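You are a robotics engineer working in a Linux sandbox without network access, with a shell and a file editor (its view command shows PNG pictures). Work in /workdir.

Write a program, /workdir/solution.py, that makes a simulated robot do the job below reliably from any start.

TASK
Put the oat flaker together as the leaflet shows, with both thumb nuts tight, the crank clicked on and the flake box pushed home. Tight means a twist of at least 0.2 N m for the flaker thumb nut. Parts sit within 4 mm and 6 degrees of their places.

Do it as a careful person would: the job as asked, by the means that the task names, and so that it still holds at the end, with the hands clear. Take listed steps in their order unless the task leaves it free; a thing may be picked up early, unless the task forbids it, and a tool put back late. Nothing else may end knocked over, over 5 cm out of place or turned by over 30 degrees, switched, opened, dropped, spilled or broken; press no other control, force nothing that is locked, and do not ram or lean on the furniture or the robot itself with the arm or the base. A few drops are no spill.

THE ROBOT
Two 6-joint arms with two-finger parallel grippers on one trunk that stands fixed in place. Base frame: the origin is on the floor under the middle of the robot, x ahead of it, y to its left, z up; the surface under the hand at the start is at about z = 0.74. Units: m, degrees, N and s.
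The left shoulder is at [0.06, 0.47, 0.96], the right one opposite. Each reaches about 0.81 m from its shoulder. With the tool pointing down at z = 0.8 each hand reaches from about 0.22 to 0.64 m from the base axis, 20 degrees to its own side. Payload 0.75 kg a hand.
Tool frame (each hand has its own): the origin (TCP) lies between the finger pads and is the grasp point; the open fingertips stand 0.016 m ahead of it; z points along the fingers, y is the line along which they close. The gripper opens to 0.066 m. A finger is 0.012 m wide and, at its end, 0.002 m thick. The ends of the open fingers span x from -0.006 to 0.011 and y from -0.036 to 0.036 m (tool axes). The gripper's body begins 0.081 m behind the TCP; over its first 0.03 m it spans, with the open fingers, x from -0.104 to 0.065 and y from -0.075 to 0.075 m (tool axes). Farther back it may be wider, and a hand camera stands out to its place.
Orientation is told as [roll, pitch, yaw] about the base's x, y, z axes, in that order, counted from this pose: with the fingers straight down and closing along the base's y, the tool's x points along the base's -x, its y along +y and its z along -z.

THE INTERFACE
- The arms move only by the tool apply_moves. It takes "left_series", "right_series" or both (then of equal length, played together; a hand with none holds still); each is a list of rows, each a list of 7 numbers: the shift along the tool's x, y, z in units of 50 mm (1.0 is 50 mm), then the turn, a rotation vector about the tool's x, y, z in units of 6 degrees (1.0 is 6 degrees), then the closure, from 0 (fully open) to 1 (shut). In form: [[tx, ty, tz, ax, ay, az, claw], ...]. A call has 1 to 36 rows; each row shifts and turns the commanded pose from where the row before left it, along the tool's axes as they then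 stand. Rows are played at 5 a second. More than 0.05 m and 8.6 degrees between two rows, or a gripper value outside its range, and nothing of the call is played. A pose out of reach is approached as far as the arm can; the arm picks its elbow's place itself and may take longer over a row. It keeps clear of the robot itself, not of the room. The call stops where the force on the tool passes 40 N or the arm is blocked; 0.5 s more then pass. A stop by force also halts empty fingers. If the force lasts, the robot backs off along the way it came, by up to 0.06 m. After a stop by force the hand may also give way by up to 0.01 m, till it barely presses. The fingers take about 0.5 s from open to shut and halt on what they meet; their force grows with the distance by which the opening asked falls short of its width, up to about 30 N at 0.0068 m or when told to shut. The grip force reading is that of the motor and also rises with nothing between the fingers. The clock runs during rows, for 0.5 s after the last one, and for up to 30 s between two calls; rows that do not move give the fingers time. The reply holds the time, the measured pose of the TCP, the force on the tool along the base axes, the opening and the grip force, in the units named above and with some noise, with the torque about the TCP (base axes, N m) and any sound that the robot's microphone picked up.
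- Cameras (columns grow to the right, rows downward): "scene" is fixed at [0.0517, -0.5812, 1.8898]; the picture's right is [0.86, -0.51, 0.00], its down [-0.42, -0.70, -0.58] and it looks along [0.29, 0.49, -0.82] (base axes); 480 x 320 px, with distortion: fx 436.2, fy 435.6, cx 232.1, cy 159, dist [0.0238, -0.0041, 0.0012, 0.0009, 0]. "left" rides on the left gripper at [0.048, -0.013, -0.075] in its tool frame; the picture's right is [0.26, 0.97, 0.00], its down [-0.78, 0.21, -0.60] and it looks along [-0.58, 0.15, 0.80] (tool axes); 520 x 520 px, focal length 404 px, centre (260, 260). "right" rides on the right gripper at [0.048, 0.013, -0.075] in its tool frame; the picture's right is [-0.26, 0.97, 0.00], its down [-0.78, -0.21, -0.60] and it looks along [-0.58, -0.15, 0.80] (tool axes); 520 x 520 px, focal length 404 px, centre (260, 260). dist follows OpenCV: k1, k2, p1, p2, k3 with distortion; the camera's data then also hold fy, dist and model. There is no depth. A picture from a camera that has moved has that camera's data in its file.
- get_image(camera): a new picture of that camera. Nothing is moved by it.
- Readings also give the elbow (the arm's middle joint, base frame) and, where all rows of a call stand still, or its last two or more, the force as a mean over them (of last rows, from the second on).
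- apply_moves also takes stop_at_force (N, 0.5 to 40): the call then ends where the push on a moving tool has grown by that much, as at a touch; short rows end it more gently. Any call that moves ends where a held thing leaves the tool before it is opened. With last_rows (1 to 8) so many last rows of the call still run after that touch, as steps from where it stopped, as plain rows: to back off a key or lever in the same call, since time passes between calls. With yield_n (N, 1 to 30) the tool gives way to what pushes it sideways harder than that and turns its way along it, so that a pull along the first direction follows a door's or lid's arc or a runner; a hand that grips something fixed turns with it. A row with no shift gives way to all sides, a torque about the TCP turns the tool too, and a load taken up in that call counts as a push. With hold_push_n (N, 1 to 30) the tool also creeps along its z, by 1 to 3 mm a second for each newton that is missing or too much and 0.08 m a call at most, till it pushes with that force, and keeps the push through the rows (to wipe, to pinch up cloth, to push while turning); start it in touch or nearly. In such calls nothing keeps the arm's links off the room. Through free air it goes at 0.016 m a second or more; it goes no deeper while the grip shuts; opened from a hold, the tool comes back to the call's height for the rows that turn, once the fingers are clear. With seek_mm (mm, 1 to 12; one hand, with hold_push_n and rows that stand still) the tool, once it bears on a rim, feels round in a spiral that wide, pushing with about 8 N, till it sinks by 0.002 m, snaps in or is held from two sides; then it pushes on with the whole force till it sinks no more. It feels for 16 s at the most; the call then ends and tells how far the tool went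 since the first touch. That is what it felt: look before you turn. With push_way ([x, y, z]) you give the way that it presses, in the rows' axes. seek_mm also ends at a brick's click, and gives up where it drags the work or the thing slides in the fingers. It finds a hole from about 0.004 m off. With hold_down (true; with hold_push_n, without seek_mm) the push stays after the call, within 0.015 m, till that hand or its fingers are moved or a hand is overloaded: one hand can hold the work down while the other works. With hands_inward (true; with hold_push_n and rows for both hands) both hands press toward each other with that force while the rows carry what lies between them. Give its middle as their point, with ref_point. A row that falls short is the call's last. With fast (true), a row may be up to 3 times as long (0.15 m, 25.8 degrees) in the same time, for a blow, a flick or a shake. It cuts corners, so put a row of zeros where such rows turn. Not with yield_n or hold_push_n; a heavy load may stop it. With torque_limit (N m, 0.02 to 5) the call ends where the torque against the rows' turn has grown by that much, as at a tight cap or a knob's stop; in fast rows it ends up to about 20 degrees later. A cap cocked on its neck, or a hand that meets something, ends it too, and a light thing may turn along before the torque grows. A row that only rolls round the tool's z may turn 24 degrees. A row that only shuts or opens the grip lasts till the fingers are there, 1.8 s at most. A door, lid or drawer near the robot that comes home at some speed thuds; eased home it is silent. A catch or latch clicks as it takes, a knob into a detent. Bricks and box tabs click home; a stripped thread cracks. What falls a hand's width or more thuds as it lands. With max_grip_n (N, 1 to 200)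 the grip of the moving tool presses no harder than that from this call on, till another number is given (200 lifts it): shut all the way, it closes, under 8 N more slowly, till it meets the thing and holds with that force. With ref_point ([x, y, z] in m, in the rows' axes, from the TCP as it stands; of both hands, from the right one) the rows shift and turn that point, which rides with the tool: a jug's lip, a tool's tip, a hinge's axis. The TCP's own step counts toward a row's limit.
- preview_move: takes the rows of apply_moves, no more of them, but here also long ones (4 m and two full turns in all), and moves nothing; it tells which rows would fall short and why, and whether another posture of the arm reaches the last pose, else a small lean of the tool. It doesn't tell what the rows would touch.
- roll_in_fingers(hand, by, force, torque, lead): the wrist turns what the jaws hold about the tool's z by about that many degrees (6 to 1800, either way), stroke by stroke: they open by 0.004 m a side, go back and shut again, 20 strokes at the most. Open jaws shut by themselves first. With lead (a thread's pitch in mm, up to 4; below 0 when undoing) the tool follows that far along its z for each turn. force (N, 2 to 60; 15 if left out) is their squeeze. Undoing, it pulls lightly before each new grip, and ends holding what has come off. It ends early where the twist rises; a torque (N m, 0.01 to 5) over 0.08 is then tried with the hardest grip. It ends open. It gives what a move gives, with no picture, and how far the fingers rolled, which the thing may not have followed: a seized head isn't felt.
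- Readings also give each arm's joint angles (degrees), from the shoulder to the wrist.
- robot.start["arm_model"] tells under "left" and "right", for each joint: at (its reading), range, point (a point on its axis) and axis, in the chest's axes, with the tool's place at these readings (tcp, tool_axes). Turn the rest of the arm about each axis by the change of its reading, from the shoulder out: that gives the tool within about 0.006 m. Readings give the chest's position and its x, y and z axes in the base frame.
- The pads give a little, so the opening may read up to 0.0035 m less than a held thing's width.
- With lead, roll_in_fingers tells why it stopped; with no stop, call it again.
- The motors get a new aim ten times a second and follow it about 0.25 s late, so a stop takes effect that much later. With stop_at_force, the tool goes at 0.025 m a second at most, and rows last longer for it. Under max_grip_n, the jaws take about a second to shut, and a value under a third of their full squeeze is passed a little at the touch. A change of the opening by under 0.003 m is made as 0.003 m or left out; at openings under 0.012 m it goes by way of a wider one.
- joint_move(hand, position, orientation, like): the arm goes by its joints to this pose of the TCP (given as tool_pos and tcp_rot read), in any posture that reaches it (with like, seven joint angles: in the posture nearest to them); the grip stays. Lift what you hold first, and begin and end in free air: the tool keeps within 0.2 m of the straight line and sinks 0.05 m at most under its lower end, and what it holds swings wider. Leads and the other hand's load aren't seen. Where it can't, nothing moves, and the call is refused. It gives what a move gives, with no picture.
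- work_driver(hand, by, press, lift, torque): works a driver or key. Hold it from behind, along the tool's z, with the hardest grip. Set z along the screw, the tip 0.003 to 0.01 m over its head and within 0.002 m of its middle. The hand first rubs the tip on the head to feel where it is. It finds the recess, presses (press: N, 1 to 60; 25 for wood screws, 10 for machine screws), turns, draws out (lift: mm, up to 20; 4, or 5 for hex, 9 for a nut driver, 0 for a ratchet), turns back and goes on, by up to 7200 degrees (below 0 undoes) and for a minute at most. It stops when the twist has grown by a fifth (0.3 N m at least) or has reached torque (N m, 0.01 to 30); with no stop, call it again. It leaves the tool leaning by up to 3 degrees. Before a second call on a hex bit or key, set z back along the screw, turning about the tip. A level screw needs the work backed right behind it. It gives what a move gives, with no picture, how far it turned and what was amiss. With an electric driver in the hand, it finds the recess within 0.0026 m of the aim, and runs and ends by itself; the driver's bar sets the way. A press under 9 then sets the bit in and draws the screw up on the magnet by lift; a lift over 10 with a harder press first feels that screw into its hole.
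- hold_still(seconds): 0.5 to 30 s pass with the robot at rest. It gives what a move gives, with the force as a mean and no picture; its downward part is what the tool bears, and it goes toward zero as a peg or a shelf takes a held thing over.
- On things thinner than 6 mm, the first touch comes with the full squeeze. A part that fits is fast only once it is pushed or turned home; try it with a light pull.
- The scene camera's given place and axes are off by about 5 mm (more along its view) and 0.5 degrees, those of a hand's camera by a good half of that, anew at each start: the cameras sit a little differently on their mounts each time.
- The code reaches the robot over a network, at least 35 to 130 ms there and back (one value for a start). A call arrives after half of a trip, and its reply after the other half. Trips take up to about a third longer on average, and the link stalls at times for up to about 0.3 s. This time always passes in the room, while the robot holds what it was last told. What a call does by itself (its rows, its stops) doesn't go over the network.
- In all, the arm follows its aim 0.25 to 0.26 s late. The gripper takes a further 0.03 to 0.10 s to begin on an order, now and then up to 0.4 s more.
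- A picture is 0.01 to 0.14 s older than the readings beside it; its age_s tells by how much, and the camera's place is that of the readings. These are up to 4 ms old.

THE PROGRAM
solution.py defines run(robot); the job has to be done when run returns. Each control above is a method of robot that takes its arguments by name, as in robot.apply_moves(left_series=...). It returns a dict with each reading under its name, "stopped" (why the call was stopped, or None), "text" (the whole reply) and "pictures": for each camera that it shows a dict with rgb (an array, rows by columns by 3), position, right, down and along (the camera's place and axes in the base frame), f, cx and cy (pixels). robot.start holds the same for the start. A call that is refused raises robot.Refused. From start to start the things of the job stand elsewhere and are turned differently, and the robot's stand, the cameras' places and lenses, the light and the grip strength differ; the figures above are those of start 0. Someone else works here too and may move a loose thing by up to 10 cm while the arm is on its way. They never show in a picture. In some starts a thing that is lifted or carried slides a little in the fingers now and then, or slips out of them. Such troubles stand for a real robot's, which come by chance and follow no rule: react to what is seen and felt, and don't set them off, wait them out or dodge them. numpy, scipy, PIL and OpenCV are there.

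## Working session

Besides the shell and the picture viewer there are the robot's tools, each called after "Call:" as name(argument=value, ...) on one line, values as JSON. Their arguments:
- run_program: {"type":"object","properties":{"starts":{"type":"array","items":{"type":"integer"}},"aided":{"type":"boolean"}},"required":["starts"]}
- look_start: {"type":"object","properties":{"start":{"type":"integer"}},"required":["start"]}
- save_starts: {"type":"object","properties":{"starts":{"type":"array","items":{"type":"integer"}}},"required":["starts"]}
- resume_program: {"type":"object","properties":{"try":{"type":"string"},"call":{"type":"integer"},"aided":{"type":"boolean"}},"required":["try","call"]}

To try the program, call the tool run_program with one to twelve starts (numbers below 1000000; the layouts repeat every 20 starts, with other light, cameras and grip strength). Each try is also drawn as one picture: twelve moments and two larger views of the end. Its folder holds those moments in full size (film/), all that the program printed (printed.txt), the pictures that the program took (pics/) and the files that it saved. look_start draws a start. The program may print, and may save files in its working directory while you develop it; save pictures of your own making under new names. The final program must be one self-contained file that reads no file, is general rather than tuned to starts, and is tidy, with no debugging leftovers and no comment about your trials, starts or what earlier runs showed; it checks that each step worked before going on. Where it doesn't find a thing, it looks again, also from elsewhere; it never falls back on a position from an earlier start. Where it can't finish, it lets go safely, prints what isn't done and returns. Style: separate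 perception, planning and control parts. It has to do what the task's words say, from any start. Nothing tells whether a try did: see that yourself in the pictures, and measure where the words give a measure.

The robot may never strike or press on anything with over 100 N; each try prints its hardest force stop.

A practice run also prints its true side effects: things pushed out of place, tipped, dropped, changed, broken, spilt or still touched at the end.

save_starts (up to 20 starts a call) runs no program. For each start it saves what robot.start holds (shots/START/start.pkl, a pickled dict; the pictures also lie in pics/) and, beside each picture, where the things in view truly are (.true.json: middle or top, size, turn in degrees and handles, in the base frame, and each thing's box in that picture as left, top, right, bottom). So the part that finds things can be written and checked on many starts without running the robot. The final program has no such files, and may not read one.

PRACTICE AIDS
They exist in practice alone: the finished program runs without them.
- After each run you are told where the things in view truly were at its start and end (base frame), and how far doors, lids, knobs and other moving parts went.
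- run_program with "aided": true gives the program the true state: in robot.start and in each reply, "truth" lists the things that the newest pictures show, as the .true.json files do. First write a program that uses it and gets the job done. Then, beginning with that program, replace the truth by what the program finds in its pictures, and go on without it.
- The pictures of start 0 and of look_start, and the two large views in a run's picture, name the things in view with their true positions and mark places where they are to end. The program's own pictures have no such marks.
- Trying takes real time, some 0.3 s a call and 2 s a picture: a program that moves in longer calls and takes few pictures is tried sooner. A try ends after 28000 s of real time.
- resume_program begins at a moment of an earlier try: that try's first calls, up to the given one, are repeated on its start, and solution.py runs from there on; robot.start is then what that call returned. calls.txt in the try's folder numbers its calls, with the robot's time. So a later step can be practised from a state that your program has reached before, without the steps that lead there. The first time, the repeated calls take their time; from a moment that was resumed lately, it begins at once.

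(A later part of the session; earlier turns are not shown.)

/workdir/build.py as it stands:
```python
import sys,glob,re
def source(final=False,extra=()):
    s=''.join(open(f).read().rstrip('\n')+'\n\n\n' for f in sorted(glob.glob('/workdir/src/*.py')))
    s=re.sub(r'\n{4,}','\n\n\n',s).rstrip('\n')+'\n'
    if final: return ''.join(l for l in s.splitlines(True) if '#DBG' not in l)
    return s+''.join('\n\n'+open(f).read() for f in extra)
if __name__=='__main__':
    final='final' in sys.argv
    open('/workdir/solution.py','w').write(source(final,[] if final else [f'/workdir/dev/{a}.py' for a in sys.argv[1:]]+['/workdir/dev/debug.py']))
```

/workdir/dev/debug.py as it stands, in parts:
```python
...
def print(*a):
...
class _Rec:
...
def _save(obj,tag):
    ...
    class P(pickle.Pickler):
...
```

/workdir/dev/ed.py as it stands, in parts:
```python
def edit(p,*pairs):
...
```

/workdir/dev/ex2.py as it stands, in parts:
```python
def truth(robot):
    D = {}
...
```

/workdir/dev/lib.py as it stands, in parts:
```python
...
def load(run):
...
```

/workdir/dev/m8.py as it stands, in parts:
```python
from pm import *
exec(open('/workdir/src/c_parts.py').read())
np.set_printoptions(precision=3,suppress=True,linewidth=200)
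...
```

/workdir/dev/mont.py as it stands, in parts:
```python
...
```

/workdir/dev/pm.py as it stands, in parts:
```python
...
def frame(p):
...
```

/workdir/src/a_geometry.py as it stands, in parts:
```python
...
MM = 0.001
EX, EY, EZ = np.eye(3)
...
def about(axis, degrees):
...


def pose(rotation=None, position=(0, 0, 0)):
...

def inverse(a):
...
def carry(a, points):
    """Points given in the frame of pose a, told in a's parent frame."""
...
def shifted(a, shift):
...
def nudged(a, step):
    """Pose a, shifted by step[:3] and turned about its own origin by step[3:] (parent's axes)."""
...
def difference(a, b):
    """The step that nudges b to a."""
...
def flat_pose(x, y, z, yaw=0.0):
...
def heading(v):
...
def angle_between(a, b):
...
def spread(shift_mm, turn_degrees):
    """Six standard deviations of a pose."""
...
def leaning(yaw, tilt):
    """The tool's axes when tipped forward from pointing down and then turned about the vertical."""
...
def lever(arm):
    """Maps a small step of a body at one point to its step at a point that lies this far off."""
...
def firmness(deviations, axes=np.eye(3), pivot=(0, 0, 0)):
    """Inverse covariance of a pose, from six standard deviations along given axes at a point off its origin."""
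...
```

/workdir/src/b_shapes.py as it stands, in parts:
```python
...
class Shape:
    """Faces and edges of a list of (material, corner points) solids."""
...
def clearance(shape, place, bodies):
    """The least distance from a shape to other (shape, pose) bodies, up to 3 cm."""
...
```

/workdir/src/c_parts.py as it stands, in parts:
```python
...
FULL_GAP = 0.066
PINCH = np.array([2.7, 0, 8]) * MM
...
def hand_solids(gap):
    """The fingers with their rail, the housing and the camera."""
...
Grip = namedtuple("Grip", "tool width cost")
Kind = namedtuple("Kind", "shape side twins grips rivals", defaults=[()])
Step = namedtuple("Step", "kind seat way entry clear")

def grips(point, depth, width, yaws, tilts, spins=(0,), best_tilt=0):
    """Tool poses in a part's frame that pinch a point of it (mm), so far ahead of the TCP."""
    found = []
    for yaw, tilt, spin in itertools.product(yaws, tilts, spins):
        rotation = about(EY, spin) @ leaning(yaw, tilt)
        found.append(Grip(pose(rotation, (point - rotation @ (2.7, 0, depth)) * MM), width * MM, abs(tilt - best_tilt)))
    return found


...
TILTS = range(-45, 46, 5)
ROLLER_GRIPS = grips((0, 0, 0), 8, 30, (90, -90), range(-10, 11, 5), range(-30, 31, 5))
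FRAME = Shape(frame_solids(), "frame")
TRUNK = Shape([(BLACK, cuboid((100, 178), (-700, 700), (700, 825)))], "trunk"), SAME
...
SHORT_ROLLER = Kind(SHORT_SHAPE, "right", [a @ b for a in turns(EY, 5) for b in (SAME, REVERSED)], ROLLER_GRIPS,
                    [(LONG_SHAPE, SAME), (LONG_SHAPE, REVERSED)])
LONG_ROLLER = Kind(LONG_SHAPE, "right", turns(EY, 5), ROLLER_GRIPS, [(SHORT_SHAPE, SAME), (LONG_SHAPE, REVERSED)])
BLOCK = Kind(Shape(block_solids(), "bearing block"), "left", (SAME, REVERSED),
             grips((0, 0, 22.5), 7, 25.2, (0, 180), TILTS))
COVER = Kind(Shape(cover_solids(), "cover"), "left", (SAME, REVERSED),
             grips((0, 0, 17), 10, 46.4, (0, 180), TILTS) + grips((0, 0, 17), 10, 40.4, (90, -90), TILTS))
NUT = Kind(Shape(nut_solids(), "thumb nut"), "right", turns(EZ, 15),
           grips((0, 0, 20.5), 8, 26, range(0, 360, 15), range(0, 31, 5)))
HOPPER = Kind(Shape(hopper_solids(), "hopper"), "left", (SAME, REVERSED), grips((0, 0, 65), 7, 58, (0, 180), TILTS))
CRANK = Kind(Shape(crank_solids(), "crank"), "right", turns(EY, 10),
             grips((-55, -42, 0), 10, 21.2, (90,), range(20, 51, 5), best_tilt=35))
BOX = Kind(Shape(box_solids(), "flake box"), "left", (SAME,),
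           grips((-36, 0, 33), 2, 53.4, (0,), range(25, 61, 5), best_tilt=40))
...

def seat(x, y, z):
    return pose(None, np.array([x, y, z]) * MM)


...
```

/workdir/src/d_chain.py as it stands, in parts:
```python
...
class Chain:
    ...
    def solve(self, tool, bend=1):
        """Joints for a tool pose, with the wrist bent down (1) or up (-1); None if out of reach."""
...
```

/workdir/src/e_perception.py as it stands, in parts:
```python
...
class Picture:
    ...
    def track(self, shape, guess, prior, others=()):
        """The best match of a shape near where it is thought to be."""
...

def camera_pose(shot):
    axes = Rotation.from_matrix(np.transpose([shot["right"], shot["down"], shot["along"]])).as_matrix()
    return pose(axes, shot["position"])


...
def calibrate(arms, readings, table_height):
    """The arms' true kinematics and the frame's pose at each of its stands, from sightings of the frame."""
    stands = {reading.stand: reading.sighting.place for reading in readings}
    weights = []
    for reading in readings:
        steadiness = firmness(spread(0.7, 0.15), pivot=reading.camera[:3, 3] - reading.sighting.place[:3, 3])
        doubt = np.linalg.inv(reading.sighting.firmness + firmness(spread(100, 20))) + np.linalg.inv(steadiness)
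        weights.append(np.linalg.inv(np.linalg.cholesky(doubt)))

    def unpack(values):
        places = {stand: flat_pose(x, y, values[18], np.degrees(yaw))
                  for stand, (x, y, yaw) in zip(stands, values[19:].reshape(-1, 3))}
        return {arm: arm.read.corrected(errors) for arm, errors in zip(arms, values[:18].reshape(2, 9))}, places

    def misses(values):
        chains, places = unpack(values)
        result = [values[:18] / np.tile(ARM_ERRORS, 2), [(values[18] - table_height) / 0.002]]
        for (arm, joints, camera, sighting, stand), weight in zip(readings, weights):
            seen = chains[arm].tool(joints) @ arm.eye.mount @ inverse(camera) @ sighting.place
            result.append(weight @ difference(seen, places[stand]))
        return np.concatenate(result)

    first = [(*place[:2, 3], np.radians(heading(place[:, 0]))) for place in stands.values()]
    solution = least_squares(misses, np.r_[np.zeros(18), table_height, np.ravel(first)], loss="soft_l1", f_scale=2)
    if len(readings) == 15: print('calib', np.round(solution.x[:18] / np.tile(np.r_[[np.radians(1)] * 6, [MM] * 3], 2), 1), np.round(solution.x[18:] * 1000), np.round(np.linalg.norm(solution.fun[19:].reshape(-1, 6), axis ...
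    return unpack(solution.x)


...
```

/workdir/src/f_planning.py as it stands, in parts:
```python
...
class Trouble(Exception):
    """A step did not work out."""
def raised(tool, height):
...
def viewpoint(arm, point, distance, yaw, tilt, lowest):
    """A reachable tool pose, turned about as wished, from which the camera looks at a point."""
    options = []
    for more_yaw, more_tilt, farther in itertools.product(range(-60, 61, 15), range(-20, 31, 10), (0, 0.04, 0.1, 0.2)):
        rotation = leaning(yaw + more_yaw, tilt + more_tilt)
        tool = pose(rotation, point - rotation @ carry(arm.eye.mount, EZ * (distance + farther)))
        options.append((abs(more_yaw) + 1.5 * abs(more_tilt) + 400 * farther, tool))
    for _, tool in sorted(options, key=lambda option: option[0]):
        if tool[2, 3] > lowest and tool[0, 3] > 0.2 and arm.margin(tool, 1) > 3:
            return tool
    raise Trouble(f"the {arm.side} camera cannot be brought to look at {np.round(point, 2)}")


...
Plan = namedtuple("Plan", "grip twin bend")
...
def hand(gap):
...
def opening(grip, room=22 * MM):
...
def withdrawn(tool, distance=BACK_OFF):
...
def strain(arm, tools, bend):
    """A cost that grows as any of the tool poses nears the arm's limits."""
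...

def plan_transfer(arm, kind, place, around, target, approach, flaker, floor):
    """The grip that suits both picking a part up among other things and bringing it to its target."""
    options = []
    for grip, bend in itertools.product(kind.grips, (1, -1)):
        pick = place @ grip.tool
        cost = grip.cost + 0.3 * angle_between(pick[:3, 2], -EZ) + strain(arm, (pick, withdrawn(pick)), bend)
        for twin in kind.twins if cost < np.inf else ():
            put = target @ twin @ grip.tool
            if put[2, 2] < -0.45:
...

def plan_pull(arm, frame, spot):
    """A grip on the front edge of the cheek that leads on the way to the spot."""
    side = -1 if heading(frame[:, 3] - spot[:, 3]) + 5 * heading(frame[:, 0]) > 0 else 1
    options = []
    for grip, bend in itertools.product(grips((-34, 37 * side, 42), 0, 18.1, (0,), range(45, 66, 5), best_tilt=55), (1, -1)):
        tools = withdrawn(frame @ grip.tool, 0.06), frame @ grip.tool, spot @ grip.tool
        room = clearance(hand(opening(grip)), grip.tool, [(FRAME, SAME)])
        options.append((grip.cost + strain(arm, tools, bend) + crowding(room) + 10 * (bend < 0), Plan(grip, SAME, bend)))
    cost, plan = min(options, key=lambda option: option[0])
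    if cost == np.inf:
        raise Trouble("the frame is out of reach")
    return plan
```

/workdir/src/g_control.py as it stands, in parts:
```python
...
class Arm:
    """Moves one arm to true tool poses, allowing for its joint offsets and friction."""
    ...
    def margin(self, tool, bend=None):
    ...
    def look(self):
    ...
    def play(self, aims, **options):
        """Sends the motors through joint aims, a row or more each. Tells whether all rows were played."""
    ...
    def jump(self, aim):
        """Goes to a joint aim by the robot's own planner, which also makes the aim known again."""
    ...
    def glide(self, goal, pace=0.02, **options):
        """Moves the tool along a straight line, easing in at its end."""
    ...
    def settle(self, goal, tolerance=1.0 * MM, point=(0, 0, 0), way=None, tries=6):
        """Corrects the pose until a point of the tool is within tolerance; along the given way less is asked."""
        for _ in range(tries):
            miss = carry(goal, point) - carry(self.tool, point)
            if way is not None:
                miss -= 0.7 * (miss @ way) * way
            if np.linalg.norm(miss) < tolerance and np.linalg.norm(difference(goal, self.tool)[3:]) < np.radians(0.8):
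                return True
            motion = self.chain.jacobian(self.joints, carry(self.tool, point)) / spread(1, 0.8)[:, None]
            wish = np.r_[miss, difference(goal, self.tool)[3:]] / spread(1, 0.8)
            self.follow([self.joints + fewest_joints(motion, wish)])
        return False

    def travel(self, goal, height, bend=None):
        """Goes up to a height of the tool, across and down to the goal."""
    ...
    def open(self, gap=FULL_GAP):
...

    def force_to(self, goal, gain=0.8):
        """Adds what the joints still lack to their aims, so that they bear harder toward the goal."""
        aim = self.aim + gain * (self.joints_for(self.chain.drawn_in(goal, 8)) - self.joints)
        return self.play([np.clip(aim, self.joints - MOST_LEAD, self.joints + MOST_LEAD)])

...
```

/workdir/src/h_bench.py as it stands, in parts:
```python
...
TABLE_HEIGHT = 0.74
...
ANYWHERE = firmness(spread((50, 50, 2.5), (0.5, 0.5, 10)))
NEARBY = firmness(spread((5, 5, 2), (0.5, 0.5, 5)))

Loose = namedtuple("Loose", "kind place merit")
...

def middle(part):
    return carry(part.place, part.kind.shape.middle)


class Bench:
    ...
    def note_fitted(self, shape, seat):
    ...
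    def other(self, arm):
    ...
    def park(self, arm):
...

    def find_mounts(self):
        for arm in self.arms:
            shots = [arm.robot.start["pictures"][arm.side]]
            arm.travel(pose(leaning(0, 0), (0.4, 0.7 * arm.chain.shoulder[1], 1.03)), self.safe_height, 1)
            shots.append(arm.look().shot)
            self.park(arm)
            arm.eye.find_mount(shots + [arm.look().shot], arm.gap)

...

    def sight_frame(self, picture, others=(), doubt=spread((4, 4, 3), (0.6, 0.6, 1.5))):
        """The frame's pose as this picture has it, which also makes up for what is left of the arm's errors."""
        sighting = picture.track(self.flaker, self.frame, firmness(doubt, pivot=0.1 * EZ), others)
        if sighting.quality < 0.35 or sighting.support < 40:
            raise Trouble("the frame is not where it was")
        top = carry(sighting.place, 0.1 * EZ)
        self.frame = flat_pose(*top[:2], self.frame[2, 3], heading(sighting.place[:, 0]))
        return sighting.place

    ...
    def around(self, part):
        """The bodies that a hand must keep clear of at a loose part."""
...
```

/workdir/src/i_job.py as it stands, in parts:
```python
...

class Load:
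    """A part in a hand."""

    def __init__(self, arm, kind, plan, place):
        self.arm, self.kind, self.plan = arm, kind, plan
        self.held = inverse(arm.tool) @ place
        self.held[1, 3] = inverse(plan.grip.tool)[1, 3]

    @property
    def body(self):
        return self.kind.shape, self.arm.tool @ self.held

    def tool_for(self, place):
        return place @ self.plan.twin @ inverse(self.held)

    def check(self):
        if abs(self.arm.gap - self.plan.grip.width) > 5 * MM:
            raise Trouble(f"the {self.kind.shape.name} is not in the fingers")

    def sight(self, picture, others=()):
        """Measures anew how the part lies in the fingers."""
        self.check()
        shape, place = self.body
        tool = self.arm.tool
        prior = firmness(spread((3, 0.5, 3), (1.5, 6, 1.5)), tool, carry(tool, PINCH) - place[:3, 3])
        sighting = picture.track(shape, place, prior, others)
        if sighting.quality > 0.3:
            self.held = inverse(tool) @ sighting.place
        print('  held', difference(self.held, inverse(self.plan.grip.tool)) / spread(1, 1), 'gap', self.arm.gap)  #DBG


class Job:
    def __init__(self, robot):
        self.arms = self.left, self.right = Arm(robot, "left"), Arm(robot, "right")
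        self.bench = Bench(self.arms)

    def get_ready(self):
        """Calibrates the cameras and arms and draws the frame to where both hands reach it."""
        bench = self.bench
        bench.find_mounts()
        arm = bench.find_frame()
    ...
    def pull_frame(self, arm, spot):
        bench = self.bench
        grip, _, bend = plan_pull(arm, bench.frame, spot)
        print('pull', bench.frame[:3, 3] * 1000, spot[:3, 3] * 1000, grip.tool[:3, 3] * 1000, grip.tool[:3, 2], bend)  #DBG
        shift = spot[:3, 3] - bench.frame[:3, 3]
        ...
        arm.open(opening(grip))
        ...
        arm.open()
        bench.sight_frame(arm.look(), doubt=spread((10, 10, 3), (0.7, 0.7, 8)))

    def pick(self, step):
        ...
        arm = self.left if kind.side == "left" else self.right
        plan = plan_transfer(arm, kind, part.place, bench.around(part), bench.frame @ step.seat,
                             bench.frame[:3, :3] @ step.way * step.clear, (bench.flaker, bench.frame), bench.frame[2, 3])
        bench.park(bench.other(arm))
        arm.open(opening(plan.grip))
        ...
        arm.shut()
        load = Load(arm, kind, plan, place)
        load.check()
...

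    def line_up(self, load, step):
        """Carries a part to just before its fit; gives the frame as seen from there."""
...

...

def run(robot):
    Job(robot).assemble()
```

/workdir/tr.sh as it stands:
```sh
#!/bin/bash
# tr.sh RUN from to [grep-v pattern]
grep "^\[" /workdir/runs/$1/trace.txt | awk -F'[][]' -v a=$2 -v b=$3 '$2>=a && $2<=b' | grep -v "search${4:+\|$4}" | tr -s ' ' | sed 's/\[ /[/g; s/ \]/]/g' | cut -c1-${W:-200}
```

```bash
cd /workdir && python - <<'E'
from dev.ed import edit
edit('c_parts.py','Step = namedtuple("Step", "kind seat way entry clear")','Step = namedtuple("Step", "kind seat way free entry clear")',
 'range(-10, 11, 5), range(-30, 31, 5))','range(-20, 21, 5), range(-30, 31, 10))',
 ('def seat(x, y, z):',None),'''def step(kind, seat, way, *distances):
    return Step(kind, pose(None, np.array(seat) * MM), way, *np.array(distances) * MM)


# Seat in the frame, way in, and how far before the seat a part may be let go, enters its fit and is clear of all.
LEAFLET = [
    step(SHORT_ROLLER, (15.6, 0, 91.5), -EZ, 4, 11, 45),
    step(LONG_ROLLER, (-15.6, 0, 91.5), -EZ, 6, 11, 45),
    step(BLOCK, (0, -37, 96), -EZ, 0, 24, 38),
    step(BLOCK, (0, 37, 96), -EZ, 0, 24, 38),
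    step(COVER, (0, 0, 124.5), -EZ, 0, 30.5, 45),
    step(NUT, (-39, 37, 132.5), -EZ, 18, 22.5, 38),
    step(NUT, (39, -37, 132.5), -EZ, 18, 22.5, 38),
    step(HOPPER, (0, 0, 132.5), -EZ, 0, 14, 35),
    step(CRANK, (-15.6, -54, 91.5), EY, 0, 22, 40),
    step(BOX, (-4.4, 0, 12), EX, 36, 95, 125),
]
'''.replace('def step(','def fitting(').replace('    step(','    fitting('))
edit('f_planning.py',('def plan_transfer(','def plan_pull'),'''def slant(tool):
    """A cost that grows as the tool leans from pointing down."""
    lean = angle_between(tool[:3, 2], -EZ)
    return 0.3 * lean + max(0.0, lean - 35) ** 2 / 10


def before_seat(step, distance):
    return shifted(step.seat, -step.way * distance)


def plan_transfer(arm, step, place, around, frame, fitted):
    """The grip that suits both picking a part up among other things and bringing it to its seat."""
    options = []
    for grip, bend in itertools.product(step.kind.grips, (1, -1)):
        pick = place @ grip.tool
        cost = grip.cost + slant(pick) + strain(arm, (pick, withdrawn(pick)), bend) + 10 * (bend < 0)
        for twin in step.kind.twins if cost < np.inf else ():
            put, wait = (frame @ before_seat(step, distance) @ twin @ grip.tool for distance in (step.free, step.clear))
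            if put[2, 2] < -0.45:
                more = slant(put) + strain(arm, (put, wait), bend) + 8 * put[0, 0]
                options.append((cost + more, Plan(grip, twin, bend), pick, put))

    @cache
    def crowded(entries, gap, picking):
        tool = np.reshape(entries, (4, 4))
        groups = [[*around, TRUNK]] if picking else [[(FRAME, frame), TRUNK], fitted]
        rooms = [clearance(hand(gap), tool, bodies) for bodies in groups]
        return sum(map(crowding, [*rooms, carry(tool, hand(gap).corners)[:, 2].min() - frame[2, 3] + 2 * MM]))

    best = np.inf, None
    for cost, plan, pick, put in sorted(options, key=lambda option: option[0]):
        if cost >= best[0]:
            break
        cost += crowded(tuple(pick.round(5).flat), opening(plan.grip), True)
        cost += crowded(tuple(put.round(5).flat), opening(plan.grip, 8 * MM), False)
        best = min(best, (cost, plan), key=lambda entry: entry[0])
    if best[1] is None:
        raise Trouble(f"no way to hold the {step.kind.shape.name} was found")
    _p = best[1]; _a, _b = place @ _p.grip.tool, frame @ before_seat(step, step.free) @ _p.twin @ _p.grip.tool; print(f'plan {step.kind.shape.name} cost {best[0]:.0f} bend {_p.bend} pick z', _a[:3, 2], f'x{heading(_a[:3, 0]):.0f} m{arm.margin(_a, _p.bend):.0f} put z', _b[:3, 2], f'x{heading(_b[:3, 0]):.0f} m{arm.margin(_b, _p.bend):.0f} room', [round(1000 * float(clearance(hand(opening(_p.grip, 8 * MM)), _b, _o)), 1) for _o in ([(FRAME, frame)], fitted)])  #DBG
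    return best[1]


''')
E
cat dev/t5.py | head -40; head -30 tmp/truth.txt
```

```text
from lib import *
L=pickle.load(open('/workdir/runs/016_start9/log.pkl','rb')); side='right'; ch=Chain(L['start']['arm_model'][side],L['start']['chest position']); t=0
for i,C,r in commanded(L,side):
    q=ch.from_readings(r[side+'_joint angles']); aim=ch.solve(C,1)
    if 5<i<14 or (16<i<38 and i%2==0) or (56<i<70 and i%2==0) or i>86: print(i,L['calls'][i-1][0][:5],round(r['t']-t,1),np.degrees(q-aim),difference(read_tool(r,side),ch.tool(q))/spread(1,1))
    t=r['t']
print(L['calls'][57][2]['text'])
short-axle roller
   0 [0.58, -0.209, 0.759] [0.03, 0.03, 0.092] -150.0 90 [0.744, 0.774] {}
   1 [0.551, -0.261, 0.759] [0.03, 0.03, 0.092] -144.0 90 [0.744, 0.774] {}
   2 [0.593, -0.2, 0.759] [0.03, 0.03, 0.092] -138.0 90 [0.744, 0.774] {}
   3 [0.572, -0.281, 0.759] [0.03, 0.03, 0.092] -133.0 90 [0.744, 0.774] {}
   4 [0.603, -0.149, 0.759] [0.03, 0.03, 0.092] -136.0 90 [0.744, 0.774] {}
   5 [0.58, -0.199, 0.759] [0.03, 0.03, 0.092] -121.0 90 [0.744, 0.774] {}
   6 [0.535, -0.197, 0.759] [0.03, 0.03, 0.092] -142.0 90 [0.744, 0.774] {}
   7 [0.51, -0.156, 0.759] [0.03, 0.03, 0.092] -140.0 90 [0.744, 0.774] {}
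   8 [0.597, -0.289, 0.759] [0.03, 0.03, 0.092] -132.0 90 [0.744, 0.774] {}
   9 [0.641, -0.31, 0.759] [0.03, 0.03, 0.092] -154.0 90 [0.744, 0.774] {}
   10 [0.634, -0.194, 0.759] [0.03, 0.03, 0.092] -150.0 90 [0.744, 0.774] {}
   11 [0.645, -0.26, 0.759] [0.03, 0.03, 0.092] -137.0 90 [0.744, 0.774] {}
   12 [0.566, -0.195, 0.759] [0.03, 0.03, 0.092] -142.0 90 [0.744, 0.774] {}
   13 [0.589, -0.293, 0.759] [0.03, 0.03, 0.092] -128.0 90 [0.744, 0.774] {}
   14 [0.577, -0.242, 0.759] [0.03, 0.03, 0.092] -143.0 90 [0.744, 0.774] {}
   15 [0.551, -0.14, 0.759] [0.03, 0.03, 0.092] -147.0 90 [0.744, 0.774] {}
   16 [0.546, -0.345, 0.759] [0.03, 0.03, 0.092] -157.0 90 [0.744, 0.774] {}
   17 [0.633, -0.237, 0.759] [0.03, 0.03, 0.092] -141.0 90 [0.744, 0.774] {}
   18 [0.57, -0.302, 0.759] [0.03, 0.03, 0.092] -142.0 90 [0.744, 0.774] {}
   19 [0.557, -0.3, 0.759] [0.03, 0.03, 0.092] -138.0 90 [0.744, 0.774] {}
long-axle roller
   0 [0.514, -0.21, 0.759] [0.03, 0.03, 0.122] 145.0 90 [0.744, 0.774] {}
   1 [0.485, -0.269, 0.759] [0.03, 0.03, 0.122] 151.0 90 [0.744, 0.774] {}
   2 [0.528, -0.215, 0.759] [0.03, 0.03, 0.122] 157.0 90 [0.744, 0.774] {}
   3 [0.508, -0.301, 0.759] [0.03, 0.03, 0.122] 162.0 90 [0.744, 0.774] {}
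   4 [0.539, -0.166, 0.759] [0.03, 0.03, 0.122] 159.0 90 [0.744, 0.774] {}
   5 [0.522, -0.232, 0.759] [0.03, 0.03, 0.122] 174.0 90 [0.744, 0.774] {}
   6 [0.469, -0.207, 0.759] [0.03, 0.03, 0.122] 153.0 90 [0.744, 0.774] {}
   7 [0.445, -0.168, 0.759] [0.03, 0.03, 0.122] 155.0 90 [0.744, 0.774] {}
```

```bash
cd /workdir && tail -20 src/c_parts.py && grep -n "def " src/f_planning.py && cat dev/t3.py | head -30; ./tr.sh 018_start15 0 230 | grep "loose\|pull\|dragged" | cut -c1-330; python - <<'E'
import re
cur=None
for l in open('/workdir/tmp/truth.txt'):
    if not l.startswith(' '): cur=l.strip()
    elif l.split()[0]=='15': print(cur,l.strip()[:110])
E
```

```text
    return [flat_pose(0, 0, height, yaw) for yaw in np.arange(6, 360 / len(upright), 12)]


def fitting(kind, seat, way, *distances):
    return Step(kind, pose(None, np.array(seat) * MM), way, *np.array(distances) * MM)


# Seat in the frame, way in, and how far before the seat a part may be let go, enters its fit and is clear of all.
LEAFLET = [
    fitting(SHORT_ROLLER, (15.6, 0, 91.5), -EZ, 4, 11, 45),
    fitting(LONG_ROLLER, (-15.6, 0, 91.5), -EZ, 6, 11, 45),
    fitting(BLOCK, (0, -37, 96), -EZ, 0, 24, 38),
    fitting(BLOCK, (0, 37, 96), -EZ, 0, 24, 38),
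    fitting(COVER, (0, 0, 124.5), -EZ, 0, 30.5, 45),
    fitting(NUT, (-39, 37, 132.5), -EZ, 18, 22.5, 38),
    fitting(NUT, (39, -37, 132.5), -EZ, 18, 22.5, 38),
    fitting(HOPPER, (0, 0, 132.5), -EZ, 0, 14, 35),
    fitting(CRANK, (-15.6, -54, 91.5), EY, 0, 22, 40),
    fitting(BOX, (-4.4, 0, 12), EX, 36, 95, 125),
]
9:def raised(tool, height):
13:def level_path(arm, start, end, height):
23:def fewest_joints(motion, wish):
36:def viewpoint(arm, point, distance, yaw, tilt, lowest):
52:def work_spot(frame, table, shoulders):
73:def hand(gap):
77:def opening(grip, room=22 * MM):
81:def withdrawn(tool, distance=BACK_OFF):
85:def strain(arm, tools, bend):
91:def crowding(room):
96:def slant(tool):
102:def before_seat(step, distance):
106:def plan_transfer(arm, step, place, around, frame, fitted):
119:    def crowded(entries, gap, picking):
138:def plan_pull(arm, frame, spot):
from lib import *
K=dict(left=[BLOCK,COVER,HOPPER,BOX],right=[SHORT_ROLLER,LONG_ROLLER,NUT,CRANK])
for run in sys.argv[1:]:
  L=load(run)
  for n,p in enumerate(L['pics']):
    if not any(f['kind']=='search' and f['name']!='frame' for f in p['fits']): continue
    pic=picture(p); out=[]
    for k in K[p['side']]:
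        r=pic.search(k.shape,lies(k,.743),ANYWHERE,on_table); u=[]
        for s in r:
            if all(np.linalg.norm(s.place[:3,3]-t.place[:3,3])>.01 for t in u): u.append(s)
        out.append(k.shape.name[:6]+' '+' '.join(f"({s.place[0,3]*1000:.0f},{s.place[1,3]*1000:.0f} q{s.quality:.2f} s{s.support:.0f}{'*' if pic.convinces(k,s,ANYWHERE) else ''})" for s in u[:3] if s.quality>.25))
    print(run,n,' | '.join(out))
[28] pull [465.02 127.22 740.12] [425.02 57.94 740.12] [-32.45 -37. 44.21] [0.82 0. -0.57] 1
[49] dragged 15 [-40.78 -69.9 5.62] [3. 10. -6.4] 0.0179
[76] loose [('crank', [409, -94, 754]), ('thumb nut', [370, -199, 743])]
[78] loose [('long roller', [484, -128, 759]), ('crank', [408, -95, 755]), ('thumb nut', [369, -199, 743])]
[80] loose []
[82] loose []
[84] loose [('crank', [409, -95, 755]), ('long roller', [484, -129, 759]), ('thumb nut', [316, -190, 743]), ('thumb nut', [370, -200, 743])]
[86] loose []
[88] loose [('long roller', [484, -128, 760])]
[90] loose [('long roller', [484, -129, 760]), ('crank', [408, -95, 755]), ('thumb nut', [369, -199, 743])]
[92] loose []
[94] loose [('long roller', [483, -128, 761]), ('crank', [408, -95, 755]), ('thumb nut', [370, -200, 743])]
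[96] loose [('short roller', [547, -140, 759]), ('short roller', [697, 220, 758])]
[128] loose [('crank', [408, -95, 755]), ('long roller', [483, -129, 761]), ('thumb nut', [315, -190, 744]), ('thumb nut', [369, -200, 743])]
[162] loose [('cover', [430, 363, 743]), ('bearing block', [335, 341, 743]), ('bearing block', [335, 406, 743])]
[196] loose [('cover', [431, 363, 744]), ('flake box', [455, 462, 744]), ('bearing block', [336, 406, 743])]
[229] loose [('cover', [431, 364, 743]), ('flake box', [454, 462, 744])]
short-axle roller 15 [0.551, -0.14, 0.759] [0.03, 0.03, 0.092] -147.0 90 [0.744, 0.774] {}
long-axle roller 15 [0.484, -0.144, 0.759] [0.03, 0.03, 0.122] 147.0 90 [0.744, 0.774] {}
bearing block 15 [0.339, 0.341, 0.758] [0.025, 0.056, 0.029] -90.0 0 [0.744, 0.772] {}
bearing block 15 [0.338, 0.406, 0.758] [0.025, 0.056, 0.029] -90.0 0 [0.744, 0.772] {}
flaker cover 15 [0.433, 0.363, 0.755] [0.092, 0.1, 0.022] -90.0 0 [0.744, 0.766] {}
hopper 15 [0.538, 0.352, 0.78] [0.058, 0.088, 0.072] 0.0 0 [0.744, 0.816] {}
flake box 15 [0.446, 0.461, 0.77] [0.054, 0.122, 0.052] -90.0 0 [0.744, 0.796] {}
flaker thumb nut 15 [0.373, -0.2, 0.757] [0.027, 0.026, 0.026] -100.0 0 [0.744, 0.77] {}
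flaker thumb nut 15 [0.319, -0.191, 0.757] [0.027, 0.026, 0.026] -100.0 0 [0.744, 0.77] {}
crank 15 [0.378, -0.127, 0.755] [0.077, 0.022, 0.074] 170.0 90 [0.744, 0.766] {}
oat flaker frame 15 [0.475, 0.13, 0.817] [0.16, 0.132, 0.155] -90.0 0 [0.74, 0.895] {}
flaker parts tray 15 [0.438, 0.401, 0.745] [0.21, 0.3, 0.011] -90.0 0 [0.74, 0.751] {}
flaker fittings tray 15 [0.437, -0.151, 0.745] [0.21, 0.3, 0.011] -100.0 0 [0.74, 0.751] {}
flaker leaflet 15 [0.731, 0.148, 0.873] [0.42, 0.193, 0.265] -86.0 0 [0.74, 1.005] {}
```

```bash
cd /workdir && cat > dev/t6.py <<'E'
from lib import *
import re,ast
class FakeRobot: pass
def arms(n):
    r=FakeRobot(); r.start=pickle.load(open(f'/workdir/shots/{n}/start.pkl','rb')); return Arm(r,'left'),Arm(r,'right')
T={}
for l in open('/workdir/tmp/truth.txt'):
    if not l.startswith(' '): cur=l.strip()
    else:
        m=re.match(r'\s*(\d+) (\[.*?\]) (\[.*?\]) (\S+)',l)
        if m: T.setdefault((cur,int(m[1])),[]).append((np.array(ast.literal_eval(m[2])),float(m[4])))
def parts(n):
    out=[]
    for name,kind,dy in (('short-axle roller',SHORT_ROLLER,0),('long-axle roller',LONG_ROLLER,0),('bearing block',BLOCK,90),('flaker cover',COVER,90),('flaker thumb nut',NUT,0),('hopper',HOPPER,90),('crank',CRANK,0),('flake box',BOX,90)):
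        for p,yaw in T[name,n]:
            if kind.side=='right': yaw=T['flaker fittings tray',n][0][1]+90
            R=about(EZ,yaw+dy); out.append(Loose(kind,pose(R,p-R@kind.shape.middle),1))
    return out
if __name__=='__main__':
  for n,fr in ((15,(.43,.06,0)),(9,(.43,.0,-5)),(2,(.43,.02,4)),(11,(.435,0.03,8)))[:int(sys.argv[2])]:
    A=dict(zip(('left','right'),arms(n))); P=parts(n); frame=flat_pose(fr[0],fr[1],.74,fr[2])
    for i in eval(sys.argv[1]):
        t=time.time(); st=LEAFLET[i]
        try: plan_transfer(A[st.kind.side],st,P[i].place,[(FRAME,frame)]+[(p.kind.shape,p.place) for p in P[i+1:]],frame,[(s.kind.shape,frame@s.seat) for s in LEAFLET[:i]])
        except Trouble as e: print(e)
        if time.time()-t>3: print('   ',round(time.time()-t,1),'s')
E
cd dev && python t6.py "[0,1,2,3,4,5,6,7,8,9]" 4 | tr -s ' '
```

```text
plan short roller cost 78 bend 1 pick z [ 0.19 0.06 -0.98] x-99 m14 put z [ 0.5 0.09 -0.86] x-87 m3 room [2.4, 30.0]
plan long roller cost 32 bend 1 pick z [ 0. 0. -1.] x-100 m15 put z [ 0.71 0. -0.71] x-90 m9 room [6.0, 3.4]
plan bearing block cost 11 bend 1 pick z [-0.17 0. -0.98] x-0 m13 put z [ 0.17 -0. -0.98] x180 m10 room [9.2, 5.4]
plan bearing block cost -8 bend 1 pick z [ 0. 0. -1.] x180 m20 put z [ 0. 0. -1.] x180 m17 room [10.9, 5.1]
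plan cover cost -1 bend 1 pick z [ 0. 0. -1.] x180 m31 put z [ 0. 0. -1.] x180 m10 room [17.4, 11.2]
plan thumb nut cost 46 bend 1 pick z [ 0.49 -0.09 -0.87] x170 m22 put z [ 0.25 0.43 -0.87] x-120 m10 room [13.0, 12.1]
plan thumb nut cost 38 bend 1 pick z [ 0.42 -0.07 -0.91] x170 m22 put z [ 0.3 0.3 -0.91] x-135 m9 room [12.8, 12.9]
plan hopper cost 9 bend 1 pick z [ 0. 0.17 -0.98] x-90 m24 put z [ 0.17 0. -0.98] x180 m12 room [30.0, 30.0]
plan crank cost 21 bend 1 pick z [ 0.1 0.56 -0.82] x-100 m12 put z [-0.14 0.57 -0.81] x-97 m31 room [30.0, 30.0]
plan flake box cost 33 bend -1 pick z [ 0.64 0. -0.77] x180 m15 put z [ 0.64 0. -0.77] x180 m31 room [12.4, 6.0]
plan short roller cost 14 bend 1 pick z [ 0.19 0.04 -0.98] x-105 m11 put z [ 0.35 0.06 -0.94] x-93 m12 room [5.6, 30.0]
plan long roller cost 30 bend 1 pick z [ 0. 0. -1.] x-106 m15 put z [ 0.7 -0.06 -0.71] x-95 m19 room [6.0, 3.4]
plan bearing block cost 43 bend 1 pick z [ 0.5 0. -0.87] x180 m20 put z [ 0.5 -0.04 -0.87] x175 m10 room [8.5, 7.3]
plan bearing block cost 5 bend 1 pick z [ 0.09 0. -1. ] x180 m32 put z [ 0.09 -0.01 -1. ] x175 m10 room [10.3, 4.5]
plan cover cost 27 bend 1 pick z [ 0.34 0. -0.94] x180 m26 put z [ 0.34 -0.03 -0.94] x175 m11 room [13.2, 8.3]
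plan thumb nut cost 26 bend 1 pick z [-0.08 0.33 -0.94] x-76 m37 put z [ 0.26 0.22 -0.94] x-140 m11 room [13.0, 15.0]
plan thumb nut cost 17 bend 1 pick z [ 0. 0.26 -0.97] x-91 m25 put z [ 0.23 0.11 -0.97] x-155 m11 room [13.1, 13.3]
plan hopper cost 91 bend 1 pick z [-0. -0.64 -0.77] x90 m3 put z [ 0.64 -0.06 -0.77] x175 m18 room [30.0, 30.0]
plan crank cost 20 bend 1 pick z [ 0.16 0.55 -0.82] x-106 m22 put z [-0.09 0.58 -0.81] x-102 m31 room [30.0, 30.0]
plan flake box cost 23 bend 1 pick z [ 0.64 0. -0.77] x180 m10 put z [ 0.64 -0.06 -0.77] x175 m26 room [12.4, 6.0]
plan short roller cost 18 bend 1 pick z [ 0.17 0.09 -0.98] x-89 m13 put z [ 0.33 0.11 -0.94] x-84 m9 room [5.6, 30.0]
plan long roller cost 32 bend 1 pick z [ 0. 0. -1.] x-90 m17 put z [ 0.71 0.05 -0.71] x-86 m20 room [6.0, 3.4]
plan bearing block cost 43 bend 1 pick z [-0.5 0.01 -0.87] x-1 m14 put z [ 0.5 0.03 -0.87] x-176 m10 room [8.5, 7.3]
plan bearing block cost -7 bend 1 pick z [ 0. 0. -1.] x179 m28 put z [ 0. 0. -1.] x-176 m11 room [10.9, 5.1]
plan cover cost 20 bend 1 pick z [-0. -0.17 -0.98] x-91 m32 put z [ 0.01 -0.17 -0.98] x-86 m11 room [13.3, 17.8]
plan thumb nut cost 29 bend 1 pick z [-0.09 0.33 -0.94] x-75 m34 put z [ 0.22 0.26 -0.94] x-131 m10 room [13.0, 15.0]
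plan thumb nut cost 26 bend 1 pick z [-0.09 0.33 -0.94] x-75 m28 put z [ 0.28 0.19 -0.94] x-146 m11 room [12.8, 13.0]
plan hopper cost 34 bend 1 pick z [-0.01 -0.42 -0.91] x89 m16 put z [ 0.42 0.03 -0.91] x-176 m12 room [30.0, 30.0]
plan crank cost 21 bend 1 pick z [ 0. 0.57 -0.82] x-90 m26 put z [-0.18 0.56 -0.81] x-93 m33 room [30.0, 30.0]
plan flake box cost 32 bend 1 pick z [ 0.64 -0.01 -0.77] x179 m8 put z [ 0.64 0.04 -0.77] x-176 m24 room [12.4, 6.0]Traceback (most recent call last):
  File "/workdir/dev/t6.py", line 21, in <module>
    A=dict(zip(('left','right'),arms(n))); P=parts(n); frame=flat_pose(fr[0],fr[1],.74,fr[2])
                                             ~~~~~^^^
  File "/workdir/dev/t6.py", line 16, in parts
    if kind.side=='right': yaw=T['flaker fittings tray',n][0][1]+90
                               ~^^^^^^^^^^^^^^^^^^^^^^^^^^
KeyError: ('flaker fittings tray', 11)
```

```bash
cd /workdir && python - <<'E'
from dev.ed import edit
edit('c_parts.py','''        rotation = about(EY, spin) @ leaning(yaw, tilt)
        found.append(Grip(pose(rotation, (point - rotation @ (2.7, 0, depth)) * MM), width * MM, abs(tilt - best_tilt)))
''','''        tool = pose(leaning(yaw, tilt), (point - leaning(yaw, tilt) @ (2.7, 0, depth)) * MM)
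        found.append(Grip(pose(about(EY, spin)) @ tool, width * MM, abs(tilt - best_tilt)))
''','grips((0, 0, 0), 8, 30, (90, -90)','grips((0, 0, 40), -32.5, 30, (90, -90)')
edit('dev/t6.py',"(11,(.435,0.03,8))","(10,(.435,0.03,8))")
E
cd dev && python t6.py "[0,1]" 4 | tr -s ' '
```

```text
plan short roller cost 50 bend 1 pick z [ 0.06 0.34 -0.94] x-100 m14 put z [ 0.32 0.34 -0.88] x-83 m8 room [3.4, 30.0]
plan long roller cost 38 bend 1 pick z [ 0. 0. -1.] x-100 m15 put z [ 0.71 0. -0.71] x-90 m9 room [5.7, 2.9]
plan short roller cost 17 bend 1 pick z [ 0.19 0.04 -0.98] x75 m12 put z [ 0.26 0.06 -0.96] x86 m10 room [4.3, 30.0]
plan long roller cost 36 bend 1 pick z [ 0. 0. -1.] x-106 m15 put z [ 0.7 -0.06 -0.71] x-95 m19 room [5.7, 2.9]
plan short roller cost 22 bend 1 pick z [ 0.17 0.17 -0.97] x-88 m14 put z [ 0.32 0.2 -0.93] x-83 m12 room [5.6, 30.0]
plan long roller cost 37 bend 1 pick z [ 0. 0. -1.] x-90 m17 put z [ 0.71 0.05 -0.71] x-86 m20 room [5.7, 2.9]
plan short roller cost 39 bend 1 pick z [ 0.24 0.3 -0.93] x-99 m8 put z [ 0.19 0.37 -0.91] x-77 m11 room [4.3, 30.0]
plan long roller cost 41 bend 1 pick z [ 0.17 -0.04 -0.98] x-103 m12 put z [ 0.7 0.1 -0.71] x-82 m20 room [5.7, 2.9]
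```

```bash
cd /workdir && python - <<'E'
from dev.ed import edit
edit('f_planning.py','def viewpoint(arm, point, distance, yaw, tilt, lowest):','def viewpoint(arm, point, distance, yaw, tilt, lowest, bodies=()):',
'''arm.margin(tool, 1) > 3:
            return tool''','''arm.margin(tool, 1) > 3:
            if clearance(hand(FULL_GAP), tool, bodies) > 0.028:
                return tool''')
edit('g_control.py','''    def force_to(self''','''    def seek(self, way, force=4):
        """Feels round for the hole on whose rim a held part bears. Tells whether it sank."""
        start = self.tool[:3, 3]
        self.play([self.aim] * 5, hold_push_n=force, seek_mm=4, push_way=(way @ self.read.tool(self.aim)[:3, :3]).tolist())
        self.jump(self.joints - self.lags.mean(0))
        return (self.tool[:3, 3] - start) @ way > 2 * MM

    def force_to(self''')
edit('e_perception.py','''def camera_pose(shot):''','''def doubt_of(sighting):
    return np.linalg.inv(sighting.firmness + firmness(spread(100, 20)))


def joint_step(pairs, believed, prior):
    """How a part stands off its believed pose on a base, from sightings of the two by one or more cameras."""
    total, pull = prior.copy(), np.zeros(6)
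    for part, base in pairs:
        reach = lever(part.place[:3, 3] - base.place[:3, 3])
        weight = np.linalg.inv(doubt_of(part) + reach @ doubt_of(base) @ reach.T + np.diag(spread(0.2, 0.2) ** 2))
        total += weight
        pull += weight @ difference(part.place, base.place @ believed)
        print('    cam', difference(part.place, base.place @ believed) / spread(1, 1), 'sd', np.round(np.sqrt(np.diag(np.linalg.inv(weight))) / spread(1, 1), 1))  #DBG
    return np.linalg.solve(total, pull)


def camera_pose(shot):''','''np.linalg.inv(reading.sighting.firmness + firmness(spread(100, 20))) + np.linalg.inv(steadiness)''','doubt_of(reading.sighting) + np.linalg.inv(steadiness)')
edit('h_bench.py','''    def find_mounts(self):''','''    def watch(self, arm, point, bodies):
        """Posts a camera low beside the work, clear of the given bodies."""
        tool = viewpoint(arm, point, 0.27, heading(point - arm.chain.shoulder), 25, TABLE_HEIGHT + 0.14, bodies)
        arm.travel(tool, self.safe_height, 1)

    def find_mounts(self):''')
edit('i_job.py',('class Load:','class Job:'),'''class Load:
    """A part in a hand, and the frame as that hand has to aim for it."""

    def __init__(self, arm, step, plan, place, frame):
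        self.arm, self.step, self.shape, self.plan, self.frame = arm, step, step.kind.shape, plan, frame
        self.way = frame[:3, :3] @ step.way
        self.held = inverse(arm.tool) @ place
        self.held[1, 3] = inverse(plan.grip.tool)[1, 3]

    @property
    def place(self):
        return self.arm.tool @ self.held

    def tool_at(self, distance):
        """The tool pose that brings the part this far before its seat."""
        return self.frame @ before_seat(self.step, distance) @ self.plan.twin @ inverse(self.held)

    @property
    def distance(self):
        return (carry(self.frame, self.step.seat[:3, 3]) - self.place[:3, 3]) @ self.way

    def check(self):
        if abs(self.arm.gap - self.plan.grip.width) > 5 * MM:
            raise Trouble(f"the {self.shape.name} is not in the fingers")

    def sight(self, picture, others=()):
        """Measures anew how the part lies in the fingers."""
        self.check()
        tool = self.arm.tool
        prior = firmness(spread((3, 0.5, 3), (1.5, 6, 1.5)), tool, carry(tool, PINCH) - self.place[:3, 3])
        sighting = picture.track(self.shape, self.place, prior, others)
        if sighting.quality > 0.3:
            self.held = inverse(tool) @ sighting.place
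        print('  held', difference(self.held, inverse(self.plan.grip.tool)) / spread(1, 1), 'gap', self.arm.gap)  #DBG
        return sighting

    def tell(self, tag):  #DBG
        print(' ', tag, np.round(difference(inverse(self.frame) @ self.place, self.step.seat @ self.plan.twin) / spread(1, 1), 1), self.arm.force)  #DBG


''',
('        plan = plan_transfer(arm, kind','        bench.park(bench.other(arm))'),'''        plan = plan_transfer(arm, step, part.place, bench.around(part), bench.frame,
                             [(shape, bench.frame @ seat) for shape, seat in bench.fitted])
''','load = Load(arm, kind, plan, place)','load = Load(arm, step, plan, place, bench.frame)',
('    def line_up(self','def run(robot)'),'''    def bring(self, load):
        """Carries a part to the frame, with the other hand's camera posted to watch."""
        bench, arm = self.bench, load.arm
        goal = load.tool_at(load.step.clear + 0.012)
        hands = [(hand(FULL_GAP), tool) for tool in (goal, load.tool_at(0), raised(goal, bench.safe_height + 0.03))]
        bench.watch(bench.other(arm), carry(load.frame, load.step.seat[:3, 3]), hands)
        hanging = goal[2, 3] - carry(goal @ load.held, load.shape.corners)[:, 2].min()
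        arm.travel(goal, bench.safe_height + hanging - 0.02)

    def gauge(self, load, doubt):
        """Measures with both hands' cameras where the frame stands to the held part."""
        bench, arm, pairs = self.bench, load.arm, []
        picture = arm.look()
        part = load.sight(picture, [(bench.flaker, load.frame)])
        pairs.append((part, picture.track(bench.flaker, load.frame, FRAME_DOUBT, [(load.shape, load.place)])))
        picture = bench.other(arm).look()
        fingers = Shape(hand_solids(arm.gap))
        frame = picture.track(bench.flaker, load.frame, FRAME_DOUBT, [(load.shape, load.place), (fingers, arm.tool)])
        seen = frame.place @ inverse(load.frame)
        others = [(bench.flaker, frame.place), (fingers, seen @ arm.tool)]
        pairs.append((picture.track(load.shape, seen @ load.place, firmness(doubt), others), frame))
        pairs = [(part, frame) for part, frame in pairs if part.quality > 0.3 and shows_frame(frame)]
        if not pairs:
            raise Trouble(f"the {load.shape.name} could not be seen at the frame")
        step = joint_step(pairs, inverse(load.frame) @ load.place, firmness(doubt))
        load.frame = load.place @ inverse(nudged(load.place, step)) @ load.frame
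        load.tell('gauged')  #DBG

    def line_up(self, load):
        arm, hover = load.arm, load.step.entry + 6 * MM
        self.gauge(load, spread(3, 1))
        arm.glide(load.tool_at(hover + 2 * MM), 0.006)
        self.gauge(load, spread(1, 0.4))
        arm.settle(load.tool_at(hover), 0.7 * MM, load.held[:3, 3], load.way, tries=4)
        load.tell('lined up')  #DBG

    def advance(self, load, distance):
        """Moves a part along its way in, till it stalls or is this far before its seat. Tells whether it got there."""
        before = np.inf
        while distance + 0.5 * MM < load.distance < before - 0.7 * MM:
            before = load.distance
            load.arm.glide(load.tool_at(max(before - 7 * MM, distance - 1.5 * MM)), 0.002, free=False)
            load.tell('advance')  #DBG
        return load.distance < distance + 2.5 * MM

    def insert(self, load):
        arm, step = load.arm, load.step
        for _ in range(5):
            self.line_up(load)
            while not self.advance(load, step.free) and arm.seek(load.way):
                load.sight(arm.look(), [(self.bench.flaker, load.frame)])
                load.tell('sought')  #DBG
            self.gauge(load, spread(1.5, 0.5))
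            if load.distance < step.free + 3 * MM:
                return
            arm.glide(shifted(arm.tool, -load.way * (step.entry + 0.012 - load.distance)), 0.004, free=False)
        raise Trouble(f"the {load.shape.name} does not go in")

    def fit(self, step):
        bench, load = self.bench, self.pick(step)
        arm = load.arm
        self.bring(load)
        if step.kind is NUT: self.line_up(load); _save((self, load), 'nut over stud'); self.advance(load, 0); self.gauge(load, spread(1, .5)); return  #DBG
        self.insert(load)
        arm.open(opening(load.plan.grip, 8 * MM))
        arm.glide(withdrawn(arm.tool, 0.06), 0.01)
        arm.open()
        for each in self.arms:  #DBG
            picture = each.look()  #DBG
            frame = picture.track(bench.flaker, load.frame, FRAME_DOUBT, [(load.shape, load.frame @ step.seat)]).place  #DBG
            picture.track(load.shape, frame @ step.seat, firmness(spread(3, 3)), [(bench.flaker, frame)])  #DBG
        bench.note_fitted(step.kind.shape, step.seat)
        bench.sight_frame(bench.other(arm).look())

    def assemble(self):
        if not self.bench.readings:
            self.get_ready()
        for step in LEAFLET[len(self.bench.fitted):6]:
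            self.fit(step)


''')
edit('h_bench.py','''def middle(part):''','''def shows_frame(sighting):
    return sighting.quality > 0.35 and sighting.support > 40


def middle(part):''','if sighting.quality < 0.35 or sighting.support < 40:','if not shows_frame(sighting):',
'NEARBY = ','FRAME_DOUBT = firmness(spread((4, 4, 3), (0.6, 0.6, 1.5)), pivot=0.1 * EZ)\nNEARBY = ',
'doubt=spread((4, 4, 3), (0.6, 0.6, 1.5))):','prior=FRAME_DOUBT):','firmness(doubt, pivot=0.1 * EZ), others','prior, others')
edit('i_job.py','doubt=spread((10, 10, 3), (0.7, 0.7, 8)))','prior=firmness(spread((10, 10, 3), (0.7, 0.7, 8))))')
edit('g_control.py','miss -= 0.7 * (miss @ way) * way','miss -= np.clip(miss @ way, -2 * MM, 3 * MM) * way')
E
python build.py
```

```text
(no output)
```

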